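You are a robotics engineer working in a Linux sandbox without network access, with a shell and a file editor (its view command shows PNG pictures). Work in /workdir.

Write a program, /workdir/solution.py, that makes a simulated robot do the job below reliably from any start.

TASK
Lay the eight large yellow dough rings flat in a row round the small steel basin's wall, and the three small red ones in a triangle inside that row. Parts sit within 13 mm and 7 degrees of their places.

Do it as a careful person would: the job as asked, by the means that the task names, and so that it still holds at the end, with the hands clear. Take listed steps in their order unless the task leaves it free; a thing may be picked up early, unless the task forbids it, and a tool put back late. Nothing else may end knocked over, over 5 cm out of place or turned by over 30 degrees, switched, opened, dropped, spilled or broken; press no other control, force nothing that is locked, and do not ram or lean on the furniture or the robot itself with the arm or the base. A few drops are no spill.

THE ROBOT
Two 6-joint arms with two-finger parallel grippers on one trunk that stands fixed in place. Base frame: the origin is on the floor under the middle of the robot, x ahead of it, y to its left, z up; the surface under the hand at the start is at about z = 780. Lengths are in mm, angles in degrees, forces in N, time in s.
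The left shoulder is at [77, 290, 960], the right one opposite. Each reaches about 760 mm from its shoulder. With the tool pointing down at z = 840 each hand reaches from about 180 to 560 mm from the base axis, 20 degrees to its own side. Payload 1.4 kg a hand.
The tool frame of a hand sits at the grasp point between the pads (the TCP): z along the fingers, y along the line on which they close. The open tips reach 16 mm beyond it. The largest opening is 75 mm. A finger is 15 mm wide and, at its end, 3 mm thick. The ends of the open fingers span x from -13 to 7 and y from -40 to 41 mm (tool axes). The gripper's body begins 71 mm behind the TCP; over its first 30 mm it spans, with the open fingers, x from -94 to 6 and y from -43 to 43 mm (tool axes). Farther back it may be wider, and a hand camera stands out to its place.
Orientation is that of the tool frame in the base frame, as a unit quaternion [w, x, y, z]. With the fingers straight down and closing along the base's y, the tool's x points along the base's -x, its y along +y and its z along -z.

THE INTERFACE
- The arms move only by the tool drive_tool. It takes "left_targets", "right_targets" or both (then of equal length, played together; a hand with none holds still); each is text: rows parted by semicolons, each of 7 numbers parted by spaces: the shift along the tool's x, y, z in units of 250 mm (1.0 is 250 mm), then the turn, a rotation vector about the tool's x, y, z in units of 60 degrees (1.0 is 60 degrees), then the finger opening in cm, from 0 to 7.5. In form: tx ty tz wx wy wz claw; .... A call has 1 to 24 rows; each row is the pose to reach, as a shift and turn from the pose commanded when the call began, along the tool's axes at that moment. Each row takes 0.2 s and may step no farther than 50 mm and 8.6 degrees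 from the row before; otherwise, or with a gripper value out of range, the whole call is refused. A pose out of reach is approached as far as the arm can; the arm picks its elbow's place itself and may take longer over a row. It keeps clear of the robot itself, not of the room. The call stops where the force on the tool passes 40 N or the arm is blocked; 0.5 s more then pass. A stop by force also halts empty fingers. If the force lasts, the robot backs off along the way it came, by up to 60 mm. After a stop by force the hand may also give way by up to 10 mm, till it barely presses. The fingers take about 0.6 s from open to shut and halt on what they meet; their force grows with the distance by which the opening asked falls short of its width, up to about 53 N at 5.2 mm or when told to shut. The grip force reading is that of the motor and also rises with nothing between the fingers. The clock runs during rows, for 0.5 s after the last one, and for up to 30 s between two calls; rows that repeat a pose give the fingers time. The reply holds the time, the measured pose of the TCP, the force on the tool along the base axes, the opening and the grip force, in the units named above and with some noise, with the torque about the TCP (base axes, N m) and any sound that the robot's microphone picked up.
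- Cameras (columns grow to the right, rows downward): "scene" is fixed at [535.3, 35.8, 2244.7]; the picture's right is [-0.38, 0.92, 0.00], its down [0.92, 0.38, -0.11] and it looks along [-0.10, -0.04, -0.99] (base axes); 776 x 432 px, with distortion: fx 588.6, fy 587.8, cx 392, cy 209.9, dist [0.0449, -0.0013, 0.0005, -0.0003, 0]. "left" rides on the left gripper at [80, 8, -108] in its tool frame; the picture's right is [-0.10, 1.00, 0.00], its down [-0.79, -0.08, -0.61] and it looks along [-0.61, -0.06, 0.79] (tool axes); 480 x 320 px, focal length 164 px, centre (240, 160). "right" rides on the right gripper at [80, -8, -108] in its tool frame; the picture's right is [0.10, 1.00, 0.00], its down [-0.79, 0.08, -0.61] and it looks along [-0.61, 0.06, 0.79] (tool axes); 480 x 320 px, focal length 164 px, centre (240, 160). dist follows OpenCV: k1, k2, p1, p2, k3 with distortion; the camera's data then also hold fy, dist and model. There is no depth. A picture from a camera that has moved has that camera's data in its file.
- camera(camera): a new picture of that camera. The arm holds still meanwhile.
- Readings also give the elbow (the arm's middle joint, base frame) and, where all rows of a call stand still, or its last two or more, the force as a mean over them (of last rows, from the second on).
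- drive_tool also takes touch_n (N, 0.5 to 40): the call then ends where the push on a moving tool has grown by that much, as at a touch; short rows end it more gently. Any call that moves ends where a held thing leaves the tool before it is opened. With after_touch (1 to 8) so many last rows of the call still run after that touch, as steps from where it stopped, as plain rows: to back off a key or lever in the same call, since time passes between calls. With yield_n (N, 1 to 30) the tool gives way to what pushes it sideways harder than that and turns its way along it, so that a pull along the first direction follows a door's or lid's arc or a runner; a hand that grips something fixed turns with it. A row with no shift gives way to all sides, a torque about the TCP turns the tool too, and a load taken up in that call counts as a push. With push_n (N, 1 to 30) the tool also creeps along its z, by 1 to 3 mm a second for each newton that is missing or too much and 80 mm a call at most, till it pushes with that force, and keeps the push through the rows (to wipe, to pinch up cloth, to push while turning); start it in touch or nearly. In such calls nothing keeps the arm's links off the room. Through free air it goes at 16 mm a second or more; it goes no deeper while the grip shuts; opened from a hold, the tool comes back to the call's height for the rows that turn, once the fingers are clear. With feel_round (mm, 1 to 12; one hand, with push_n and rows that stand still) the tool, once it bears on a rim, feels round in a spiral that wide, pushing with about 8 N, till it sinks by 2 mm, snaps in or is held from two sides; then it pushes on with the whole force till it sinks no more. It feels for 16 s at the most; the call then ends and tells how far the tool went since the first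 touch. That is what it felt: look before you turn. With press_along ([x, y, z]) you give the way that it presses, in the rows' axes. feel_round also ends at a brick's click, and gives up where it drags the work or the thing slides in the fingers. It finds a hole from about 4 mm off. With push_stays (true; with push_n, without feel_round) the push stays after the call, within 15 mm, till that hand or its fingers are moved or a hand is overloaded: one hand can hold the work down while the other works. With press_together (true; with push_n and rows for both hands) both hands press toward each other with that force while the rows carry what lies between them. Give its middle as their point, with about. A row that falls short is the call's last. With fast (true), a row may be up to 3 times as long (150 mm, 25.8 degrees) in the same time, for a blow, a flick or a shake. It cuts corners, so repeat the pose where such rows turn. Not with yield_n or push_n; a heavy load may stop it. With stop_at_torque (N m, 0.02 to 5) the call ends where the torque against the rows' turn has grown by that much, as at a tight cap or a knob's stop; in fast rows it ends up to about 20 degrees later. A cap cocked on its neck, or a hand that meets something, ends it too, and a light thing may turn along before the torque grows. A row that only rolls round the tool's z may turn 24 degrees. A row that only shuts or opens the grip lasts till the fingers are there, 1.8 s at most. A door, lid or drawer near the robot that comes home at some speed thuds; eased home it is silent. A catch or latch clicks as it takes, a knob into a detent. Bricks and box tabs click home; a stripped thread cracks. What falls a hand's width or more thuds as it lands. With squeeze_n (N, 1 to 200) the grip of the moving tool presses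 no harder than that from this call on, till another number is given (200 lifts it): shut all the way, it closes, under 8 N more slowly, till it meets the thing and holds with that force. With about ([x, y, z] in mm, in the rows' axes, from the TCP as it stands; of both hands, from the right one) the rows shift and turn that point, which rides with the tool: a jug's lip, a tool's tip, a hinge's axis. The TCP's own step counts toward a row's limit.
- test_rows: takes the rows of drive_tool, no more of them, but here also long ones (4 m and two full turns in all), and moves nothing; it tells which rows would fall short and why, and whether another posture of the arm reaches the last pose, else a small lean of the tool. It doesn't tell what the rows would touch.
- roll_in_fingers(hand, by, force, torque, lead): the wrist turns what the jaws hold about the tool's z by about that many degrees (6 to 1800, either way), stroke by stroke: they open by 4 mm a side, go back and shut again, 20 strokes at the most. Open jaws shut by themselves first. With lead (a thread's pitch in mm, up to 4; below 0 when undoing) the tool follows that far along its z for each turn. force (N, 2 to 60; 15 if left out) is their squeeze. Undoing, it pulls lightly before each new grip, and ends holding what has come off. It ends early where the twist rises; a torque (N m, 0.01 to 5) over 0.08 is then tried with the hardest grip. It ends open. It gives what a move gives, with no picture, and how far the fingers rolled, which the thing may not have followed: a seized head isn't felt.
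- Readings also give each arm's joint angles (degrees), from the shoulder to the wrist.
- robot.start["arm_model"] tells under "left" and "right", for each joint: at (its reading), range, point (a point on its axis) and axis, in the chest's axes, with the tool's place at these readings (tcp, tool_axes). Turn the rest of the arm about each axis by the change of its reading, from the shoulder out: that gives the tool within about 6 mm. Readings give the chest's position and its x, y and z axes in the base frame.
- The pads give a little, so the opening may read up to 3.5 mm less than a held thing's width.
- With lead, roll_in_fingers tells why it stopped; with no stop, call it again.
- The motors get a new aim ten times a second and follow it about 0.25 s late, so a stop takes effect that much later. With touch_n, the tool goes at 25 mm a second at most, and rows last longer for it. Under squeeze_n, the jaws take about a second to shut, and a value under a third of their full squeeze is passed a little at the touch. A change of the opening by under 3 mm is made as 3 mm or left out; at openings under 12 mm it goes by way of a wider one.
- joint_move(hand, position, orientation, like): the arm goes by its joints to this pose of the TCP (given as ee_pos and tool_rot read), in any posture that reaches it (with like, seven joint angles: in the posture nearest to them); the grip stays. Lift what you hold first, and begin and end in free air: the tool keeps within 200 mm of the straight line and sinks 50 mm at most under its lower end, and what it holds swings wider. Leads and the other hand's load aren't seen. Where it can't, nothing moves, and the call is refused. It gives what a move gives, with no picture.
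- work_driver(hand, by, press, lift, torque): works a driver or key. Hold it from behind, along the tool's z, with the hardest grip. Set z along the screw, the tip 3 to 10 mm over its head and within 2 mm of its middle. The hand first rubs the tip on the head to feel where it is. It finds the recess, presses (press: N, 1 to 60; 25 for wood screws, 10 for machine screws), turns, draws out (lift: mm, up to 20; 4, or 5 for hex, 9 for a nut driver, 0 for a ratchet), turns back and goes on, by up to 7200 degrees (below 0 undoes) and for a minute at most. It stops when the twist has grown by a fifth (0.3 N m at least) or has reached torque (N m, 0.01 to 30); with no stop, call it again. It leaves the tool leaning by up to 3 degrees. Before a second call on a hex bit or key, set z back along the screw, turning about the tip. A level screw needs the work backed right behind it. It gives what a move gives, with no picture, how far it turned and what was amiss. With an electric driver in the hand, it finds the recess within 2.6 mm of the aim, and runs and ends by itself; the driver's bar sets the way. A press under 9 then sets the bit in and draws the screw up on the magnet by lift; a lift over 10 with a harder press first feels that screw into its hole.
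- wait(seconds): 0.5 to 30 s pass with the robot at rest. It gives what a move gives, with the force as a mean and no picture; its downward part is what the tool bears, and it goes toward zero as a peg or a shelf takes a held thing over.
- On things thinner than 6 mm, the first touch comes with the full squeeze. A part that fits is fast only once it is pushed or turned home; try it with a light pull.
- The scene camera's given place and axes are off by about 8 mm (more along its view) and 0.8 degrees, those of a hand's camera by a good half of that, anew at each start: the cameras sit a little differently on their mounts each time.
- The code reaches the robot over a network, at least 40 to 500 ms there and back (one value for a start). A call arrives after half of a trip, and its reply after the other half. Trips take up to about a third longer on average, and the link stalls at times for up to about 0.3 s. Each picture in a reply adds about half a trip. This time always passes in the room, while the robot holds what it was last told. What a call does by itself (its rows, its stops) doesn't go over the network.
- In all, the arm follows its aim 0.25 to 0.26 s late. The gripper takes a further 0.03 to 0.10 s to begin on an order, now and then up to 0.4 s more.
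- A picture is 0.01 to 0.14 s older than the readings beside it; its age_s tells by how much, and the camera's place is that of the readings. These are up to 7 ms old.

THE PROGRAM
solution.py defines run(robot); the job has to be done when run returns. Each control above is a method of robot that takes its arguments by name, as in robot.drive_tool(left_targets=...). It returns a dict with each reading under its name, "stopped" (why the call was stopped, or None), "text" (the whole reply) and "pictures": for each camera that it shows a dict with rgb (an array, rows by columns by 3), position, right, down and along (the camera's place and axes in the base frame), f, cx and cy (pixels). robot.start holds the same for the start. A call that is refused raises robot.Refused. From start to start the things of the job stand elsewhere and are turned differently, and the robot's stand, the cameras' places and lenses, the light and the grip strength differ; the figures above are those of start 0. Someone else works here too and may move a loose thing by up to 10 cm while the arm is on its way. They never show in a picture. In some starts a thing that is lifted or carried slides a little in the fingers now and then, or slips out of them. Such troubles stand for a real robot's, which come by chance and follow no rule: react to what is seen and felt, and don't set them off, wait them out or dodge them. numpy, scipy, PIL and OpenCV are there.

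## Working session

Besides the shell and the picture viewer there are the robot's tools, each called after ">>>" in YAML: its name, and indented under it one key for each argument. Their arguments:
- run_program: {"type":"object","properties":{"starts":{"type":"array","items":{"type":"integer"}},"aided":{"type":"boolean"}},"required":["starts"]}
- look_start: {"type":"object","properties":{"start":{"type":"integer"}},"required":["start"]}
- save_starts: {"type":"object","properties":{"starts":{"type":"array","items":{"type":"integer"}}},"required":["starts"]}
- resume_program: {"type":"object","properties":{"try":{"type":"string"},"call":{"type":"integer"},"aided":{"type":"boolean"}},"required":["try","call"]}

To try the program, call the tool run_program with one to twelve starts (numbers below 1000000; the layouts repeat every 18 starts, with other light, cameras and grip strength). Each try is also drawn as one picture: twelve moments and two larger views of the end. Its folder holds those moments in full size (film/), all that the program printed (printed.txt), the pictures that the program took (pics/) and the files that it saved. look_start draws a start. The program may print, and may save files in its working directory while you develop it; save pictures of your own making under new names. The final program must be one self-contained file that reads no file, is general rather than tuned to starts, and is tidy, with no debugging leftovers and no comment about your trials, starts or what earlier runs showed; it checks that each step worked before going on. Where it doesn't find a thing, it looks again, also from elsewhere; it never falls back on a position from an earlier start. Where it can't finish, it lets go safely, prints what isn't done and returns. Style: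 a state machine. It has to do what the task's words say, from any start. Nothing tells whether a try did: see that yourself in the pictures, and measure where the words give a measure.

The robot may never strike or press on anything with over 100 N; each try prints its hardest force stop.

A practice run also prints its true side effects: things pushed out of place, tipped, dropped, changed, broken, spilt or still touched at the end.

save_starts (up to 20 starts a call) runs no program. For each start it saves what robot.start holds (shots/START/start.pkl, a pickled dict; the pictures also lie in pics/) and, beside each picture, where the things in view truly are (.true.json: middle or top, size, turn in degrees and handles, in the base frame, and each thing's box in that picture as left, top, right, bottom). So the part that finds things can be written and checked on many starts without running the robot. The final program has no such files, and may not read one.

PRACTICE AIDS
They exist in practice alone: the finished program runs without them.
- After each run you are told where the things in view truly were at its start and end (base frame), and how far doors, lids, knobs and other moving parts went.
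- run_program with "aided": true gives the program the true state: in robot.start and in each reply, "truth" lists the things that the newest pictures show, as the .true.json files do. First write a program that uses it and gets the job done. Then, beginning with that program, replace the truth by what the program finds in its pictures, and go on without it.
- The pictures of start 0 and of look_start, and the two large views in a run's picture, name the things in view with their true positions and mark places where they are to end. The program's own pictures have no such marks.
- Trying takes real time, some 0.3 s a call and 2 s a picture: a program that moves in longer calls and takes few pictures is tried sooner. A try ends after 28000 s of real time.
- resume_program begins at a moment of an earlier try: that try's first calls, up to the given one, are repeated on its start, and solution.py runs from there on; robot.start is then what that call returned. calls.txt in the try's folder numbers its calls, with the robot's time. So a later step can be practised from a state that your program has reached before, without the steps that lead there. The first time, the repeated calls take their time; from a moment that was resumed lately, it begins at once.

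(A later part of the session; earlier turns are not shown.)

>>> run_program:
  starts: [5,23,41,59,77,95,113,131]
  aided: true

```text
start 5: the program ran to its end; ended at 570 s after 365 calls; force stops 0; side effects: rg yellow broken; rg yellow broken; rg red broken; picture: runs/038_start5/film.png
truly, at the start (base frame, mm): small steel basin middle [455.0, -65.0, 799.0], turned -87.0 degrees; large yellow dough ring middle [394.0, 383.0, 797.0], turned -168.0 degrees; large yellow dough ring middle [394.0, 299.0, 797.0], turned -133.0 degrees; large yellow dough ring middle [402.0, 215.0, 797.0], turned -160.0 degrees; large yellow dough ring middle [391.0, 114.0, 797.0], turned 30.0 degrees; large yellow dough ring middle [477.0, 389.0, 797.0], turned 94.0 degrees; large yellow dough ring middle [485.0, 302.0, 797.0], turned -162.0 degrees; large yellow dough ring middle [489.0, 215.0, 797.0], turned -10.0 degrees; large yellow dough ring middle [517.0, 127.0, 797.0], turned 8.0 degrees; small red dough ring middle [421.0, -356.0, 797.0], turned 94.0 degrees; small red dough ring middle [410.0, -463.0, 797.0], turned -58.0 degrees; small red dough ring middle [352.0, -506.0, 797.0], turned -42.0 degrees; narrow pastry board middle [426.0, -409.0, 786.0], turned -114.0 degrees; wide pastry board middle [441.0, 257.0, 786.0], turned -87.0 degrees
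truly, at the end (base frame, mm): small steel basin middle [455.0, -65.0, 799.0], turned -87.0 degrees; large yellow dough ring middle [394.0, 382.0, 797.0], turned -161.0 degrees; large yellow dough ring middle [395.0, 299.0, 797.0], turned -133.0 degrees; large yellow dough ring middle [402.0, 215.0, 797.0], turned -160.0 degrees; large yellow dough ring middle [391.0, 114.0, 797.0], turned 30.0 degrees; large yellow dough ring middle [479.0, 390.0, 797.0], turned 99.0 degrees; large yellow dough ring middle [485.0, 302.0, 797.0], turned -162.0 degrees; large yellow dough ring middle [489.0, 215.0, 797.0], turned -10.0 degrees; large yellow dough ring middle [517.0, 127.0, 797.0], turned 8.0 degrees; small red dough ring middle [417.0, -415.0, 797.0], turned 96.0 degrees; small red dough ring middle [409.0, -463.0, 797.0], turned -52.0 degrees; small red dough ring middle [352.0, -506.0, 797.0], turned -42.0 degrees; bottle cap middle [460.0, 642.0, 1028.0], turned -90.0 degrees; green water bottle middle [460.0, 642.0, 907.0], turned -90.0 degrees; narrow pastry board middle [426.0, -409.0, 786.0], turned -114.0 degrees
truly, parts that move: kitchen scale tare button slides from 0 (shut) to 2 (open) mm: -0 at the start, -0 to -0 on the way, -0 at the end; hanging ring turns from -1 (shut) to 100 (open) degrees: -0.4 at the start, -0.4 to -0.4 on the way, -0.4 at the end
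METHOD 2
clock 569

start 23: the program ran to its end; ended at 690 s after 471 calls; force stops 0; side effects: rg yellow broken; picture: runs/038_start23/film.png
truly, at the start (base frame, mm): small steel basin middle [455.0, -66.0, 799.0], turned -87.0 degrees; large yellow dough ring middle [394.0, 383.0, 797.0], turned -168.0 degrees; large yellow dough ring middle [395.0, 299.0, 797.0], turned -133.0 degrees; large yellow dough ring middle [402.0, 215.0, 797.0], turned -160.0 degrees; large yellow dough ring middle [391.0, 114.0, 797.0], turned 30.0 degrees; large yellow dough ring middle [477.0, 389.0, 797.0], turned 94.0 degrees; large yellow dough ring middle [485.0, 302.0, 797.0], turned -162.0 degrees; large yellow dough ring middle [489.0, 215.0, 797.0], turned -10.0 degrees; large yellow dough ring middle [517.0, 127.0, 797.0], turned 8.0 degrees; small red dough ring middle [421.0, -357.0, 797.0], turned 94.0 degrees; small red dough ring middle [410.0, -463.0, 797.0], turned -58.0 degrees; small red dough ring middle [352.0, -506.0, 797.0], turned -42.0 degrees; wide pastry board middle [441.0, 257.0, 786.0], turned -87.0 degrees; narrow pastry board middle [425.0, -409.0, 786.0], turned -114.0 degrees
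truly, at the end (base frame, mm): small steel basin middle [455.0, -66.0, 799.0], turned -87.0 degrees; large yellow dough ring middle [395.0, 384.0, 797.0], turned -165.0 degrees; large yellow dough ring middle [395.0, 299.0, 797.0], turned -133.0 degrees; large yellow dough ring middle [402.0, 215.0, 797.0], turned -160.0 degrees; large yellow dough ring middle [391.0, 114.0, 797.0], turned 30.0 degrees; large yellow dough ring middle [478.0, 389.0, 797.0], turned 101.0 degrees; large yellow dough ring middle [485.0, 302.0, 797.0], turned -162.0 degrees; large yellow dough ring middle [489.0, 215.0, 797.0], turned -10.0 degrees; large yellow dough ring middle [517.0, 127.0, 797.0], turned 8.0 degrees; small red dough ring middle [419.0, -357.0, 797.0], turned 93.0 degrees; small red dough ring middle [413.0, -464.0, 797.0], turned -56.0 degrees; small red dough ring middle [354.0, -506.0, 797.0], turned -44.0 degrees; bottle cap middle [460.0, 642.0, 1028.0], turned -90.0 degrees; green water bottle middle [460.0, 642.0, 907.0], turned -90.0 degrees; narrow pastry board middle [429.0, -411.0, 786.0], turned -115.0 degrees
truly, parts that move: hanging ring turns from -1 (shut) to 100 (open) degrees: -0.4 at the start, -0.4 to -0.4 on the way, -0.4 at the end
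METHOD 0
clock 690

start 41: the program ran to its end; ended at 600 s after 479 calls; force stops 0; side effects: none; picture: runs/038_start41/film.png
truly, at the start (base frame, mm): small steel basin middle [455.0, -66.0, 799.0], turned -87.0 degrees; large yellow dough ring middle [394.0, 383.0, 797.0], turned -168.0 degrees; large yellow dough ring middle [395.0, 299.0, 797.0], turned -133.0 degrees; large yellow dough ring middle [402.0, 215.0, 797.0], turned -160.0 degrees; large yellow dough ring middle [391.0, 114.0, 797.0], turned 30.0 degrees; large yellow dough ring middle [477.0, 389.0, 797.0], turned 94.0 degrees; large yellow dough ring middle [485.0, 302.0, 797.0], turned -162.0 degrees; large yellow dough ring middle [489.0, 215.0, 797.0], turned -10.0 degrees; large yellow dough ring middle [517.0, 127.0, 797.0], turned 8.0 degrees; small red dough ring middle [421.0, -357.0, 797.0], turned 94.0 degrees; small red dough ring middle [410.0, -463.0, 797.0], turned -58.0 degrees; small red dough ring middle [352.0, -506.0, 797.0], turned -42.0 degrees; bottle cap middle [460.0, 642.0, 1028.0], turned -90.0 degrees; green water bottle middle [460.0, 642.0, 907.0], turned -90.0 degrees; narrow pastry board middle [425.0, -409.0, 786.0], turned -114.0 degrees; wide pastry board middle [441.0, 257.0, 786.0], turned -87.0 degrees
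truly, at the end (base frame, mm): small steel basin middle [455.0, -66.0, 799.0], turned -87.0 degrees; large yellow dough ring middle [395.0, 384.0, 797.0], turned -175.0 degrees; large yellow dough ring middle [395.0, 299.0, 797.0], turned -133.0 degrees; large yellow dough ring middle [402.0, 215.0, 797.0], turned -160.0 degrees; large yellow dough ring middle [391.0, 114.0, 797.0], turned 30.0 degrees; large yellow dough ring middle [480.0, 389.0, 797.0], turned 89.0 degrees; large yellow dough ring middle [485.0, 302.0, 797.0], turned -162.0 degrees; large yellow dough ring middle [489.0, 215.0, 797.0], turned -10.0 degrees; large yellow dough ring middle [517.0, 127.0, 797.0], turned 8.0 degrees; small red dough ring middle [420.0, -356.0, 797.0], turned 93.0 degrees; small red dough ring middle [414.0, -464.0, 797.0], turned -63.0 degrees; small red dough ring middle [357.0, -507.0, 797.0], turned -43.0 degrees; green water bottle middle [460.0, 642.0, 907.0], turned -90.0 degrees; narrow pastry board middle [432.0, -412.0, 786.0], turned -115.0 degrees
truly, parts that move: hanging ring turns from -1 (shut) to 100 (open) degrees: -0.4 at the start, -0.4 to -0.4 on the way, -0.4 at the end; kitchen scale tare button slides from 0 (shut) to 2 (open) mm: -0 at the start, -0 to -0 on the way, -0 at the end
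METHOD 0
clock 600

start 59: the program ran to its end; ended at 554 s after 368 calls; force stops 0; side effects: rg red broken; rg red broken; picture: runs/038_start59/film.png
truly, at the start (base frame, mm): small steel basin middle [455.0, -65.0, 799.0], turned -87.0 degrees; large yellow dough ring middle [394.0, 383.0, 797.0], turned -168.0 degrees; large yellow dough ring middle [394.0, 299.0, 797.0], turned -133.0 degrees; large yellow dough ring middle [402.0, 215.0, 797.0], turned -160.0 degrees; large yellow dough ring middle [391.0, 114.0, 797.0], turned 30.0 degrees; large yellow dough ring middle [477.0, 389.0, 797.0], turned 94.0 degrees; large yellow dough ring middle [485.0, 302.0, 797.0], turned -162.0 degrees; large yellow dough ring middle [489.0, 215.0, 797.0], turned -10.0 degrees; large yellow dough ring middle [517.0, 127.0, 797.0], turned 8.0 degrees; small red dough ring middle [421.0, -356.0, 797.0], turned 94.0 degrees; small red dough ring middle [410.0, -463.0, 797.0], turned -58.0 degrees; small red dough ring middle [352.0, -506.0, 797.0], turned -42.0 degrees; bottle cap middle [460.0, 642.0, 1028.0], turned -90.0 degrees; narrow pastry board middle [426.0, -409.0, 786.0], turned -114.0 degrees; green water bottle middle [460.0, 642.0, 907.0], turned -90.0 degrees; wide pastry board middle [441.0, 257.0, 786.0], turned -87.0 degrees
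truly, at the end (base frame, mm): small steel basin middle [455.0, -65.0, 799.0], turned -87.0 degrees; large yellow dough ring middle [395.0, 383.0, 797.0], turned -175.0 degrees; large yellow dough ring middle [395.0, 299.0, 797.0], turned -133.0 degrees; large yellow dough ring middle [402.0, 215.0, 797.0], turned -160.0 degrees; large yellow dough ring middle [391.0, 114.0, 797.0], turned 30.0 degrees; large yellow dough ring middle [477.0, 389.0, 797.0], turned 93.0 degrees; large yellow dough ring middle [485.0, 302.0, 797.0], turned -162.0 degrees; large yellow dough ring middle [489.0, 215.0, 797.0], turned -10.0 degrees; large yellow dough ring middle [517.0, 127.0, 797.0], turned 8.0 degrees; small red dough ring middle [421.0, -356.0, 797.0], turned 93.0 degrees; small red dough ring middle [410.0, -463.0, 797.0], turned -62.0 degrees; small red dough ring middle [352.0, -506.0, 797.0], turned -42.0 degrees; narrow pastry board middle [426.0, -409.0, 786.0], turned -114.0 degrees
truly, parts that move: hanging ring turns from -1 (shut) to 100 (open) degrees: -0.4 at the start, -0.4 to -0.4 on the way, -0.4 at the end; kitchen scale tare button slides from 0 (shut) to 2 (open) mm: -0 at the start, -0 to -0 on the way, -0 at the end
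METHOD 3
clock 553

start 77: the program ran to its end; ended at 663 s after 487 calls; force stops 0; side effects: rg yellow broken; rg yellow broken; rg red broken; picture: runs/038_start77/film.png
truly, at the start (base frame, mm): small steel basin middle [455.0, -66.0, 799.0], turned -87.0 degrees; large yellow dough ring middle [394.0, 383.0, 797.0], turned -168.0 degrees; large yellow dough ring middle [395.0, 299.0, 797.0], turned -133.0 degrees; large yellow dough ring middle [402.0, 215.0, 797.0], turned -160.0 degrees; large yellow dough ring middle [391.0, 114.0, 797.0], turned 30.0 degrees; large yellow dough ring middle [477.0, 389.0, 797.0], turned 94.0 degrees; large yellow dough ring middle [485.0, 302.0, 797.0], turned -162.0 degrees; large yellow dough ring middle [489.0, 215.0, 797.0], turned -10.0 degrees; large yellow dough ring middle [517.0, 127.0, 797.0], turned 8.0 degrees; small red dough ring middle [421.0, -357.0, 797.0], turned 94.0 degrees; small red dough ring middle [410.0, -463.0, 797.0], turned -58.0 degrees; small red dough ring middle [352.0, -506.0, 797.0], turned -42.0 degrees; wide pastry board middle [441.0, 257.0, 786.0], turned -87.0 degrees; narrow pastry board middle [425.0, -409.0, 786.0], turned -114.0 degrees
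truly, at the end (base frame, mm): small steel basin middle [455.0, -66.0, 799.0], turned -87.0 degrees; large yellow dough ring middle [395.0, 383.0, 797.0], turned -171.0 degrees; large yellow dough ring middle [395.0, 299.0, 797.0], turned -133.0 degrees; large yellow dough ring middle [402.0, 215.0, 797.0], turned -160.0 degrees; large yellow dough ring middle [391.0, 114.0, 797.0], turned 30.0 degrees; large yellow dough ring middle [475.0, 391.0, 797.0], turned 88.0 degrees; large yellow dough ring middle [485.0, 302.0, 797.0], turned -162.0 degrees; large yellow dough ring middle [489.0, 215.0, 797.0], turned -10.0 degrees; large yellow dough ring middle [517.0, 127.0, 797.0], turned 8.0 degrees; small red dough ring middle [420.0, -357.0, 797.0], turned 99.0 degrees; small red dough ring middle [415.0, -464.0, 797.0], turned -63.0 degrees; small red dough ring middle [358.0, -508.0, 797.0], turned -43.0 degrees; green water bottle middle [460.0, 642.0, 907.0], turned -90.0 degrees; narrow pastry board middle [433.0, -411.0, 786.0], turned -114.0 degrees
truly, parts that move: hanging ring turns from -1 (shut) to 100 (open) degrees: -0.4 at the start, -0.4 to -0.4 on the way, -0.4 at the end; kitchen scale tare button slides from 0 (shut) to 2 (open) mm: -0 at the start, -0 to -0 on the way, -0 at the end
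METHOD 2
clock 663

start 95: the program ran to its end; ended at 451 s after 354 calls; force stops 0; side effects: rg yellow broken; rg red broken; picture: runs/038_start95/film.png
truly, at the start (base frame, mm): small steel basin middle [455.0, -66.0, 799.0], turned -87.0 degrees; large yellow dough ring middle [394.0, 383.0, 797.0], turned -168.0 degrees; large yellow dough ring middle [395.0, 299.0, 797.0], turned -133.0 degrees; large yellow dough ring middle [402.0, 215.0, 797.0], turned -160.0 degrees; large yellow dough ring middle [391.0, 114.0, 797.0], turned 30.0 degrees; large yellow dough ring middle [477.0, 389.0, 797.0], turned 94.0 degrees; large yellow dough ring middle [485.0, 302.0, 797.0], turned -162.0 degrees; large yellow dough ring middle [489.0, 215.0, 797.0], turned -10.0 degrees; large yellow dough ring middle [517.0, 127.0, 797.0], turned 8.0 degrees; small red dough ring middle [421.0, -357.0, 797.0], turned 94.0 degrees; small red dough ring middle [410.0, -463.0, 797.0], turned -58.0 degrees; small red dough ring middle [352.0, -506.0, 797.0], turned -42.0 degrees; bottle cap middle [460.0, 642.0, 1028.0], turned -90.0 degrees; green water bottle middle [460.0, 642.0, 907.0], turned -90.0 degrees; wide pastry board middle [441.0, 257.0, 786.0], turned -87.0 degrees; narrow pastry board middle [425.0, -409.0, 786.0], turned -114.0 degrees
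truly, at the end (base frame, mm): small steel basin middle [455.0, -66.0, 799.0], turned -87.0 degrees; large yellow dough ring middle [395.0, 383.0, 797.0], turned -172.0 degrees; large yellow dough ring middle [395.0, 299.0, 797.0], turned -133.0 degrees; large yellow dough ring middle [402.0, 215.0, 797.0], turned -160.0 degrees; large yellow dough ring middle [391.0, 114.0, 797.0], turned 30.0 degrees; large yellow dough ring middle [477.0, 389.0, 797.0], turned 93.0 degrees; large yellow dough ring middle [485.0, 302.0, 797.0], turned -162.0 degrees; large yellow dough ring middle [489.0, 215.0, 797.0], turned -10.0 degrees; large yellow dough ring middle [517.0, 127.0, 797.0], turned 8.0 degrees; small red dough ring middle [421.0, -407.0, 797.0], turned 95.0 degrees; small red dough ring middle [410.0, -464.0, 797.0], turned -53.0 degrees; small red dough ring middle [352.0, -506.0, 797.0], turned -42.0 degrees; green water bottle middle [460.0, 642.0, 907.0], turned -90.0 degrees; narrow pastry board middle [425.0, -409.0, 786.0], turned -114.0 degrees
truly, parts that move: kitchen scale tare button slides from 0 (shut) to 2 (open) mm: -0 at the start, -0 to -0 on the way, -0 at the end
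METHOD 1
clock 451

start 113: the program ran to its end; ended at 672 s after 480 calls; force stops 0; side effects: rg yellow broken; rg yellow broken; rg red broken; rg red broken; picture: runs/038_start113/film.png
truly, at the start (base frame, mm): small steel basin middle [455.0, -66.0, 799.0], turned -87.0 degrees; large yellow dough ring middle [394.0, 383.0, 797.0], turned -168.0 degrees; large yellow dough ring middle [395.0, 299.0, 797.0], turned -133.0 degrees; large yellow dough ring middle [402.0, 215.0, 797.0], turned -160.0 degrees; large yellow dough ring middle [391.0, 114.0, 797.0], turned 30.0 degrees; large yellow dough ring middle [477.0, 389.0, 797.0], turned 94.0 degrees; large yellow dough ring middle [485.0, 302.0, 797.0], turned -162.0 degrees; large yellow dough ring middle [489.0, 215.0, 797.0], turned -10.0 degrees; large yellow dough ring middle [517.0, 127.0, 797.0], turned 8.0 degrees; small red dough ring middle [421.0, -357.0, 797.0], turned 94.0 degrees; small red dough ring middle [410.0, -463.0, 797.0], turned -58.0 degrees; small red dough ring middle [352.0, -506.0, 797.0], turned -42.0 degrees; bottle cap middle [460.0, 642.0, 1028.0], turned -90.0 degrees; green water bottle middle [460.0, 642.0, 907.0], turned -90.0 degrees; narrow pastry board middle [425.0, -409.0, 786.0], turned -114.0 degrees; wide pastry board middle [441.0, 257.0, 786.0], turned -87.0 degrees
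truly, at the end (base frame, mm): small steel basin middle [455.0, -66.0, 799.0], turned -87.0 degrees; large yellow dough ring middle [394.0, 383.0, 797.0], turned -162.0 degrees; large yellow dough ring middle [395.0, 299.0, 797.0], turned -133.0 degrees; large yellow dough ring middle [402.0, 215.0, 797.0], turned -160.0 degrees; large yellow dough ring middle [391.0, 114.0, 797.0], turned 30.0 degrees; large yellow dough ring middle [475.0, 389.0, 797.0], turned 100.0 degrees; large yellow dough ring middle [485.0, 302.0, 797.0], turned -162.0 degrees; large yellow dough ring middle [489.0, 215.0, 797.0], turned -10.0 degrees; large yellow dough ring middle [517.0, 127.0, 797.0], turned 8.0 degrees; small red dough ring middle [421.0, -357.0, 797.0], turned 87.0 degrees; small red dough ring middle [410.0, -462.0, 797.0], turned -56.0 degrees; small red dough ring middle [352.0, -506.0, 797.0], turned -42.0 degrees; bottle cap middle [460.0, 642.0, 1028.0], turned -90.0 degrees; green water bottle middle [460.0, 642.0, 907.0], turned -90.0 degrees; narrow pastry board middle [426.0, -409.0, 786.0], turned -114.0 degrees
truly, parts that move: kitchen scale tare button slides from 0 (shut) to 2 (open) mm: -0 at the start, -0 to -0 on the way, -0 at the end
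METHOD 1
clock 671

start 131: the program ran to its end; ended at 501 s after 358 calls; force stops 0; side effects: rg yellow broken; picture: runs/038_start131/film.png
truly, at the start (base frame, mm): small steel basin middle [455.0, -66.0, 799.0], turned -87.0 degrees; large yellow dough ring middle [394.0, 383.0, 797.0], turned -168.0 degrees; large yellow dough ring middle [395.0, 299.0, 797.0], turned -133.0 degrees; large yellow dough ring middle [402.0, 215.0, 797.0], turned -160.0 degrees; large yellow dough ring middle [391.0, 114.0, 797.0], turned 30.0 degrees; large yellow dough ring middle [477.0, 389.0, 797.0], turned 94.0 degrees; large yellow dough ring middle [485.0, 302.0, 797.0], turned -162.0 degrees; large yellow dough ring middle [489.0, 215.0, 797.0], turned -10.0 degrees; large yellow dough ring middle [517.0, 127.0, 797.0], turned 8.0 degrees; small red dough ring middle [421.0, -357.0, 797.0], turned 94.0 degrees; small red dough ring middle [410.0, -463.0, 797.0], turned -58.0 degrees; small red dough ring middle [352.0, -506.0, 797.0], turned -42.0 degrees; narrow pastry board middle [425.0, -409.0, 786.0], turned -114.0 degrees; wide pastry board middle [441.0, 257.0, 786.0], turned -87.0 degrees
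truly, at the end (base frame, mm): small steel basin middle [455.0, -66.0, 799.0], turned -87.0 degrees; large yellow dough ring middle [394.0, 384.0, 797.0], turned -169.0 degrees; large yellow dough ring middle [395.0, 299.0, 797.0], turned -133.0 degrees; large yellow dough ring middle [402.0, 215.0, 797.0], turned -160.0 degrees; large yellow dough ring middle [391.0, 114.0, 797.0], turned 30.0 degrees; large yellow dough ring middle [477.0, 389.0, 797.0], turned 100.0 degrees; large yellow dough ring middle [485.0, 302.0, 797.0], turned -162.0 degrees; large yellow dough ring middle [489.0, 215.0, 797.0], turned -10.0 degrees; large yellow dough ring middle [517.0, 127.0, 797.0], turned 8.0 degrees; small red dough ring middle [421.0, -356.0, 797.0], turned 94.0 degrees; small red dough ring middle [413.0, -465.0, 797.0], turned -62.0 degrees; small red dough ring middle [356.0, -507.0, 797.0], turned -43.0 degrees; bottle cap middle [460.0, 642.0, 1028.0], turned -90.0 degrees; green water bottle middle [460.0, 642.0, 907.0], turned -90.0 degrees; narrow pastry board middle [430.0, -411.0, 786.0], turned -115.0 degrees
truly, parts that move: hanging ring turns from -1 (shut) to 100 (open) degrees: -0.4 at the start, -0.4 to -0.4 on the way, -0.4 at the end; kitchen scale tare button slides from 0 (shut) to 2 (open) mm: -0 at the start, -0 to -0 on the way, -0 at the end
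METHOD 3
clock 501
```

```bash
cd /workdir; for s in 23 113; do echo "== $s $(grep METHOD runs/038_start$s/printed.txt)"; grep "CLOSE\|transfer" runs/038_start$s/dbg.txt | awk '/transfer/{printf "\nRING\n"; n=0; next} {$1="";$2=""; printf "%s |", $0; n++; if(n%4==0) printf "\n"}' | tr -s ' '; echo; done
```

```text
== 23 METHOD 0

RING
 41.3/1.2 38.4/1.2 35.3/0.0! | 41.3/0.0 38.2/0.0 35.3/0.6 | 41.3/0.0 38.4/0.2 35.5/1.0 | 41.5/0.0 38.4/0.0 35.5/0.5 h35.5/0.8 |
 40.6/0.0 37.7/0.0 34.8/1.1 | 40.8/0.0 37.9/0.0 35.0/0.9 | 41.0/0.1 37.9/0.1 35.8/0.1 | 40.8/0.0 37.9/0.1 35.0/0.8 h35.0/0.9 |
 41.0/0.0 37.9/0.1 35.8/0.1 | 40.8/0.0 37.9/0.0 35.0/0.9 | 41.0/0.1 37.9/0.0 35.8/0.0 | 40.8/0.1 37.9/0.0 35.0/1.1 h35.0/0.5 |
 41.0/0.0 37.9/0.2 35.8/0.1 | 40.8/0.0 37.9/0.0 34.8/0.5 | 40.8/0.0 37.9/0.0 35.0/0.1 | 41.0/0.0 37.9/0.0 35.0/0.1 h35.0/0.0 |
 41.0/0.1 37.9/0.0 35.0/0.0 | 41.0/0.0 37.9/0.1 35.0/0.0 | 41.0/0.1 37.9/0.1 35.0/0.1 | 41.0/0.1 37.9/0.0 35.0/0.0 h35.0/0.1 |
 41.0/0.0 37.9/0.1 35.0/0.1 | 41.0/0.0 37.9/0.0 35.0/0.0 | 41.0/0.1 37.9/0.1 35.0/0.0 | 41.0/0.0 37.9/0.2 35.0/0.0 h35.0/0.0 |
 41.0/0.0 37.9/0.0 35.0/0.0 | 41.0/0.0 37.9/0.0 35.0/0.0 | 41.0/0.1 37.9/0.0 35.0/0.0 | 41.0/0.1 37.9/0.1 35.0/0.1 h35.0/0.0 |
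 41.0/0.1 37.9/0.1 35.0/0.0 | 41.0/0.0 37.9/0.0 35.0/0.1 | 41.0/0.1 37.9/0.1 35.0/0.1 | 41.0/0.0 37.9/0.0 35.0/0.0 h35.0/0.1 |

RING
 41.0/0.0 37.9/0.0 33.4/2.2! | 41.3/0.0 38.4/0.1 35.5/0.7 | 41.3/0.0 38.4/0.0 35.5/0.4 | 40.6/0.0 37.4/0.2 32.9/1.7! h32.9/2.0 |
 40.8/0.0 37.9/0.1 35.0/0.5 | 41.0/0.1 37.9/0.1 33.1/1.4! | 41.0/0.0 38.2/0.0 35.3/0.4! | 41.3/0.1 38.2/0.1 35.3/0.0 h35.3/0.0 |
 41.3/0.1 38.2/0.1 35.3/0.0 | 41.3/0.1 38.2/0.0 35.3/0.0 | 41.3/0.0 38.2/0.1 35.3/0.1 | 41.3/0.0 38.2/0.0 35.3/0.1 h35.3/0.1 |
 41.3/0.0 38.2/0.0 35.3/0.1 | 41.3/0.0 38.2/0.0 35.3/0.1 | 41.3/0.0 38.2/0.0 35.3/0.0 | 41.3/0.0 38.2/0.1 35.3/0.0 h35.3/0.2 |
 41.3/0.1 38.2/0.1 35.3/0.0 | 41.3/0.2 38.2/0.1 35.3/0.0 | 41.3/0.1 38.2/0.1 35.3/0.0 | 41.3/0.0 38.2/0.0 35.3/0.0 h35.3/0.0 |
 41.3/0.0 38.2/0.0 35.3/0.0 | 41.3/0.1 38.2/0.0 35.3/0.1 | 41.3/0.0 38.2/0.0 35.3/0.1 | 41.3/0.1 38.2/0.1 35.3/0.1 h35.3/0.0 |
 41.3/0.1 38.2/0.0 35.3/0.0 | 41.3/0.0 38.2/0.1 35.3/0.1 | 41.3/0.0 38.2/0.1 35.3/0.0 | 41.3/0.1 38.2/0.0 35.3/0.1 h35.3/0.0 |
 41.3/0.1 38.2/0.0 35.3/0.1 | 41.3/0.0 38.2/0.0 35.3/0.0 | 41.3/0.1 38.2/0.0 35.3/0.0 | 41.3/0.0 38.2/0.2 35.3/0.0 h35.3/0.0 |

RING
 55.0/0.1 52.3/1.2 48.5/1.8! | 54.7/0.1 51.8/1.3 48.2/1.4! | 55.2/0.0 52.6/1.5 48.7/1.5! | 54.7/0.0 51.8/0.0 48.5/2.0! h48.5/2.1 |
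 55.4/0.0 52.6/0.8 49.0/1.3! | 55.0/0.1 52.1/1.1 48.5/1.3 | 55.4/0.1 52.8/0.1 49.0/1.3! | 55.0/0.1 52.3/1.2 48.5/1.4! h48.5/1.9 |
 54.5/0.0 50.9/0.1 47.5/1.9! | 54.7/0.0 51.8/0.9 48.2/1.3! | 55.2/0.0 52.3/0.9 48.7/1.1! | 54.7/0.1 44.2/11.0 42.2/6.2 h42.2/6.0 |
 55.2/0.0 52.3/0.1 48.5/1.0! | 54.5/0.0 50.9/0.1 47.5/2.0! | 54.7/0.0 51.8/1.7 48.0/1.5! | 55.2/0.0 52.1/0.1 48.5/1.3! h48.5/1.1 |
 55.4/0.0 52.3/0.0 48.7/0.1 | 55.2/0.0 52.3/0.0 49.4/0.7 | 54.5/0.1 51.6/0.0 48.7/1.0 | 54.7/0.0 51.6/0.1 41.8/5.6! h42.2/4.3 |
 55.2/0.0 52.3/0.0 49.4/1.1 | 54.5/0.1 51.6/0.0 48.7/1.6 |
RING
 54.7/0.2 51.4/0.2 48.0/1.6! | 55.0/0.1 52.1/0.7 48.5/1.4! | 54.5/0.0 51.6/0.7 48.0/1.9! | 55.0/0.0 51.1/4.4! 47.5/2.9! h47.5/2.2 |
 54.5/0.1 51.6/0.0! 48.0/1.4! | 55.2/0.1 52.3/1.1 48.5/1.9! | 54.5/0.1 46.3/22.7 43.7/9.9 | 55.4/0.0 52.3/0.1 49.4/0.1 h49.4/0.1 |
 55.4/0.1 52.3/0.0 49.4/0.1 | 55.4/0.1 52.3/0.2 49.4/0.1 | 55.4/0.0 52.3/0.0 49.4/0.1 | 55.4/0.0 52.3/0.0 49.4/0.0 h49.4/0.1 |
 55.4/0.1 52.3/0.0 49.4/0.1 | 55.4/0.1 52.3/0.2 49.4/0.0 | 55.4/0.1 52.3/0.1 49.4/0.0 | 55.4/0.1 52.3/0.1 49.4/0.0 h49.4/0.1 |
 55.4/0.1 52.3/0.1 49.4/0.0 | 55.4/0.0 52.3/0.1 49.4/0.1 | 55.4/0.0 52.3/0.1 49.4/0.1 | 55.4/0.0 52.3/0.0 49.4/0.0 h49.4/0.0 |
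 55.4/0.0 52.3/0.0 49.4/0.0 | 55.4/0.1 52.3/0.0 49.4/0.0 |
== 113 METHOD 1

RING
 40.1/0.0 37.2/0.8 31.7/3.7 | 39.8/0.1 37.0/1.3 31.7/3.4 | 39.6/0.0 36.2/0.0 31.2/3.8! | 40.3/0.0 37.2/0.1 32.4/2.5 h32.4/2.4 |
 40.3/0.0 37.4/0.2 33.1/1.2 | 40.3/0.1 37.2/0.1 33.4/1.6! | 40.3/0.0 37.2/0.0 33.1/1.2 | 40.1/0.0 37.2/0.0 33.1/1.1 h33.1/1.5 |
 40.1/0.0 37.2/0.2 33.1/1.7 | 40.1/0.0 37.2/0.1 33.6/0.1 | 39.6/0.2 36.7/0.1 34.6/0.0 | 39.6/0.0 36.5/0.1 33.6/0.0 h33.6/0.5 |
 39.6/0.0 36.5/0.0 33.6/0.5 | 39.6/0.2 36.5/0.0 33.6/0.2 | 39.6/0.0 36.7/0.0 33.6/0.0 | 39.6/0.0 36.7/0.0 33.6/0.0 h33.6/0.1 |
 39.6/0.1 36.7/0.0 33.6/0.1 | 39.6/0.1 36.7/0.0 33.6/0.0 | 39.6/0.0 36.7/0.1 33.6/0.1 | 39.6/0.1 36.7/0.0 33.6/0.1 h33.6/0.0 |
 39.6/0.1 36.7/0.1 33.6/0.1 | 39.6/0.1 36.7/0.1 33.6/0.1 | 39.6/0.1 36.7/0.1 33.6/0.1 | 39.6/0.1 36.7/0.1 33.6/0.1 h33.6/0.2 |
 39.6/0.1 36.7/0.1 33.6/0.1 | 39.6/0.1 36.7/0.1 33.6/0.1 | 39.6/0.1 36.7/0.0 33.6/0.0 | 39.6/0.1 36.7/0.1 33.6/0.1 h33.6/0.0 |
 39.6/0.1 36.7/0.1 33.6/0.1 | 39.6/0.0 36.7/0.2 33.6/0.0 | 39.6/0.0 36.7/0.1 33.6/0.1 | 39.6/0.0 36.7/0.1 33.6/0.0 h33.6/0.1 |

RING
 39.6/0.0 34.8/1.6 30.2/6.1 | 40.3/0.0 37.2/0.6 31.9/3.2 | 40.1/0.0 37.0/0.1 32.4/2.3! | 39.6/0.0 36.7/0.9 33.6/9.0 h33.1/2.0 |
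 40.1/0.0 37.0/0.0 32.6/2.5 | 39.6/0.1 36.7/0.9 31.4/3.7 | 40.3/0.1 37.4/0.1 34.8/0.2 | 39.6/0.2 36.7/0.0 33.8/0.6 h33.8/1.1 |
 39.8/0.2 37.0/0.0 34.1/0.9 | 40.1/0.0 37.0/0.1 34.1/0.7 | 40.1/0.1 37.2/0.1 34.3/0.8 | 40.3/0.1 37.2/0.1 34.3/1.2 h34.3/0.7 |
 40.3/0.1 37.2/0.1 34.3/0.2 | 40.3/0.1 37.4/0.1 34.6/0.1 | 39.6/0.0 36.5/0.0 31.7/2.0 | 39.6/0.0 36.5/0.1 33.1/0.1 h33.4/0.2 |
 40.3/0.1 37.2/0.0 34.3/0.2 | 40.3/0.1 37.2/0.0 34.3/0.1 | 40.3/0.1 37.2/0.1 34.3/0.1 | 40.3/0.0 37.2/0.1 34.3/0.1 h34.3/0.0 |
 40.3/0.0 37.2/0.0 34.3/0.0 | 40.3/0.0 37.2/0.0 34.3/0.0 | 40.3/0.1 37.2/0.2 34.3/0.0 | 40.3/0.1 37.2/0.0 34.3/0.0 h34.3/0.0 |
 40.3/0.0 37.2/0.0 34.3/0.1 | 40.3/0.0 37.2/0.1 34.3/0.1 | 40.3/0.1 37.2/0.0 34.3/0.1 | 40.3/0.0 37.2/0.1 34.3/0.0 h34.3/0.0 |
 40.3/0.1 37.2/0.0 34.3/0.0 | 40.3/0.0 37.2/0.0 34.3/0.0 | 40.3/0.1 37.2/0.1 34.3/0.2 | 40.3/0.2 37.2/0.1 34.3/0.0 h34.3/0.2 |

RING
 53.8/0.0 49.7/1.4 45.6/5.7 | 53.0/0.1 48.7/1.3! 46.1/1.0 | 53.0/0.2 49.9/0.1 45.1/1.9! | 53.0/0.0 49.9/0.1 45.4/1.5! h45.4/0.7 |
 53.3/0.1 50.4/0.2 47.5/0.0 | 53.3/0.1 50.4/0.0 47.5/0.0 | 53.5/0.1 50.4/0.0 40.3/13.4 | 53.3/0.0 50.4/0.2 47.3/0.0 h47.5/0.5 |
 53.3/0.1 50.4/0.0 47.3/0.0 | 53.3/0.0 50.4/0.1 47.5/1.9 | 53.5/0.2 50.6/0.1 48.0/2.3 | 54.0/0.0 50.9/0.1 48.0/0.3 h48.0/0.7 |
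 53.0/0.0 49.9/0.1 44.9/2.6 | 53.8/0.0 50.9/0.0 48.0/2.1 | 53.0/0.1 49.9/0.1 47.8/0.0 | 53.8/0.1 50.9/0.0 48.0/1.1 h48.0/0.7 |
 53.0/0.1 49.9/0.0 45.1/1.9 | 54.0/0.1 50.9/0.1 48.0/0.3 | 53.0/0.0 49.9/0.0 46.8/0.0 | 53.3/0.0 50.2/0.1 45.1/0.9 h45.1/0.1 |
 53.8/0.1 50.6/0.1 47.8/0.2 | 53.8/0.1 50.6/0.0 47.8/0.1 |
RING
 53.8/0.5 48.2/2.0 43.9/5.9! | 54.0/0.0 49.9/1.2! 45.6/3.8! | 53.5/0.1 49.2/2.2 46.3/1.8 | 53.0/0.0 50.2/0.1 45.8/2.0! h45.8/1.3 |
 54.0/0.0 50.9/0.1 46.3/1.6 | 53.3/0.1 50.2/0.1 45.6/2.2! | 53.5/0.0 50.6/0.0 46.1/1.2 | 53.0/0.0 49.9/0.0 44.9/3.0! h43.7/3.0! |
 53.5/0.2 50.6/0.1 46.1/2.1! | 53.0/0.1 50.2/0.0 46.1/1.5! | 54.0/0.1 50.9/0.1 46.6/0.8 | 53.5/0.1 50.6/0.1 46.1/1.4 h46.1/1.6 |
 53.0/0.1 49.9/0.0 46.8/0.1! | 53.8/0.1 50.6/0.1 46.3/0.5 | 53.3/0.0 50.4/0.0 46.3/0.1 | 53.3/0.0 50.4/0.1 45.8/1.4 h45.8/1.0 |
 53.8/0.1 50.9/0.0 46.1/0.6 | 53.0/0.0 50.2/0.2 44.4/2.9! | 53.3/0.1 50.4/0.1 45.8/1.3 | 53.8/0.0 50.9/0.1 46.6/1.2 h46.3/0.9 |
 53.3/0.0 50.4/0.0 46.3/1.4! | 53.0/0.1 50.2/0.0 45.8/2.3 |
```

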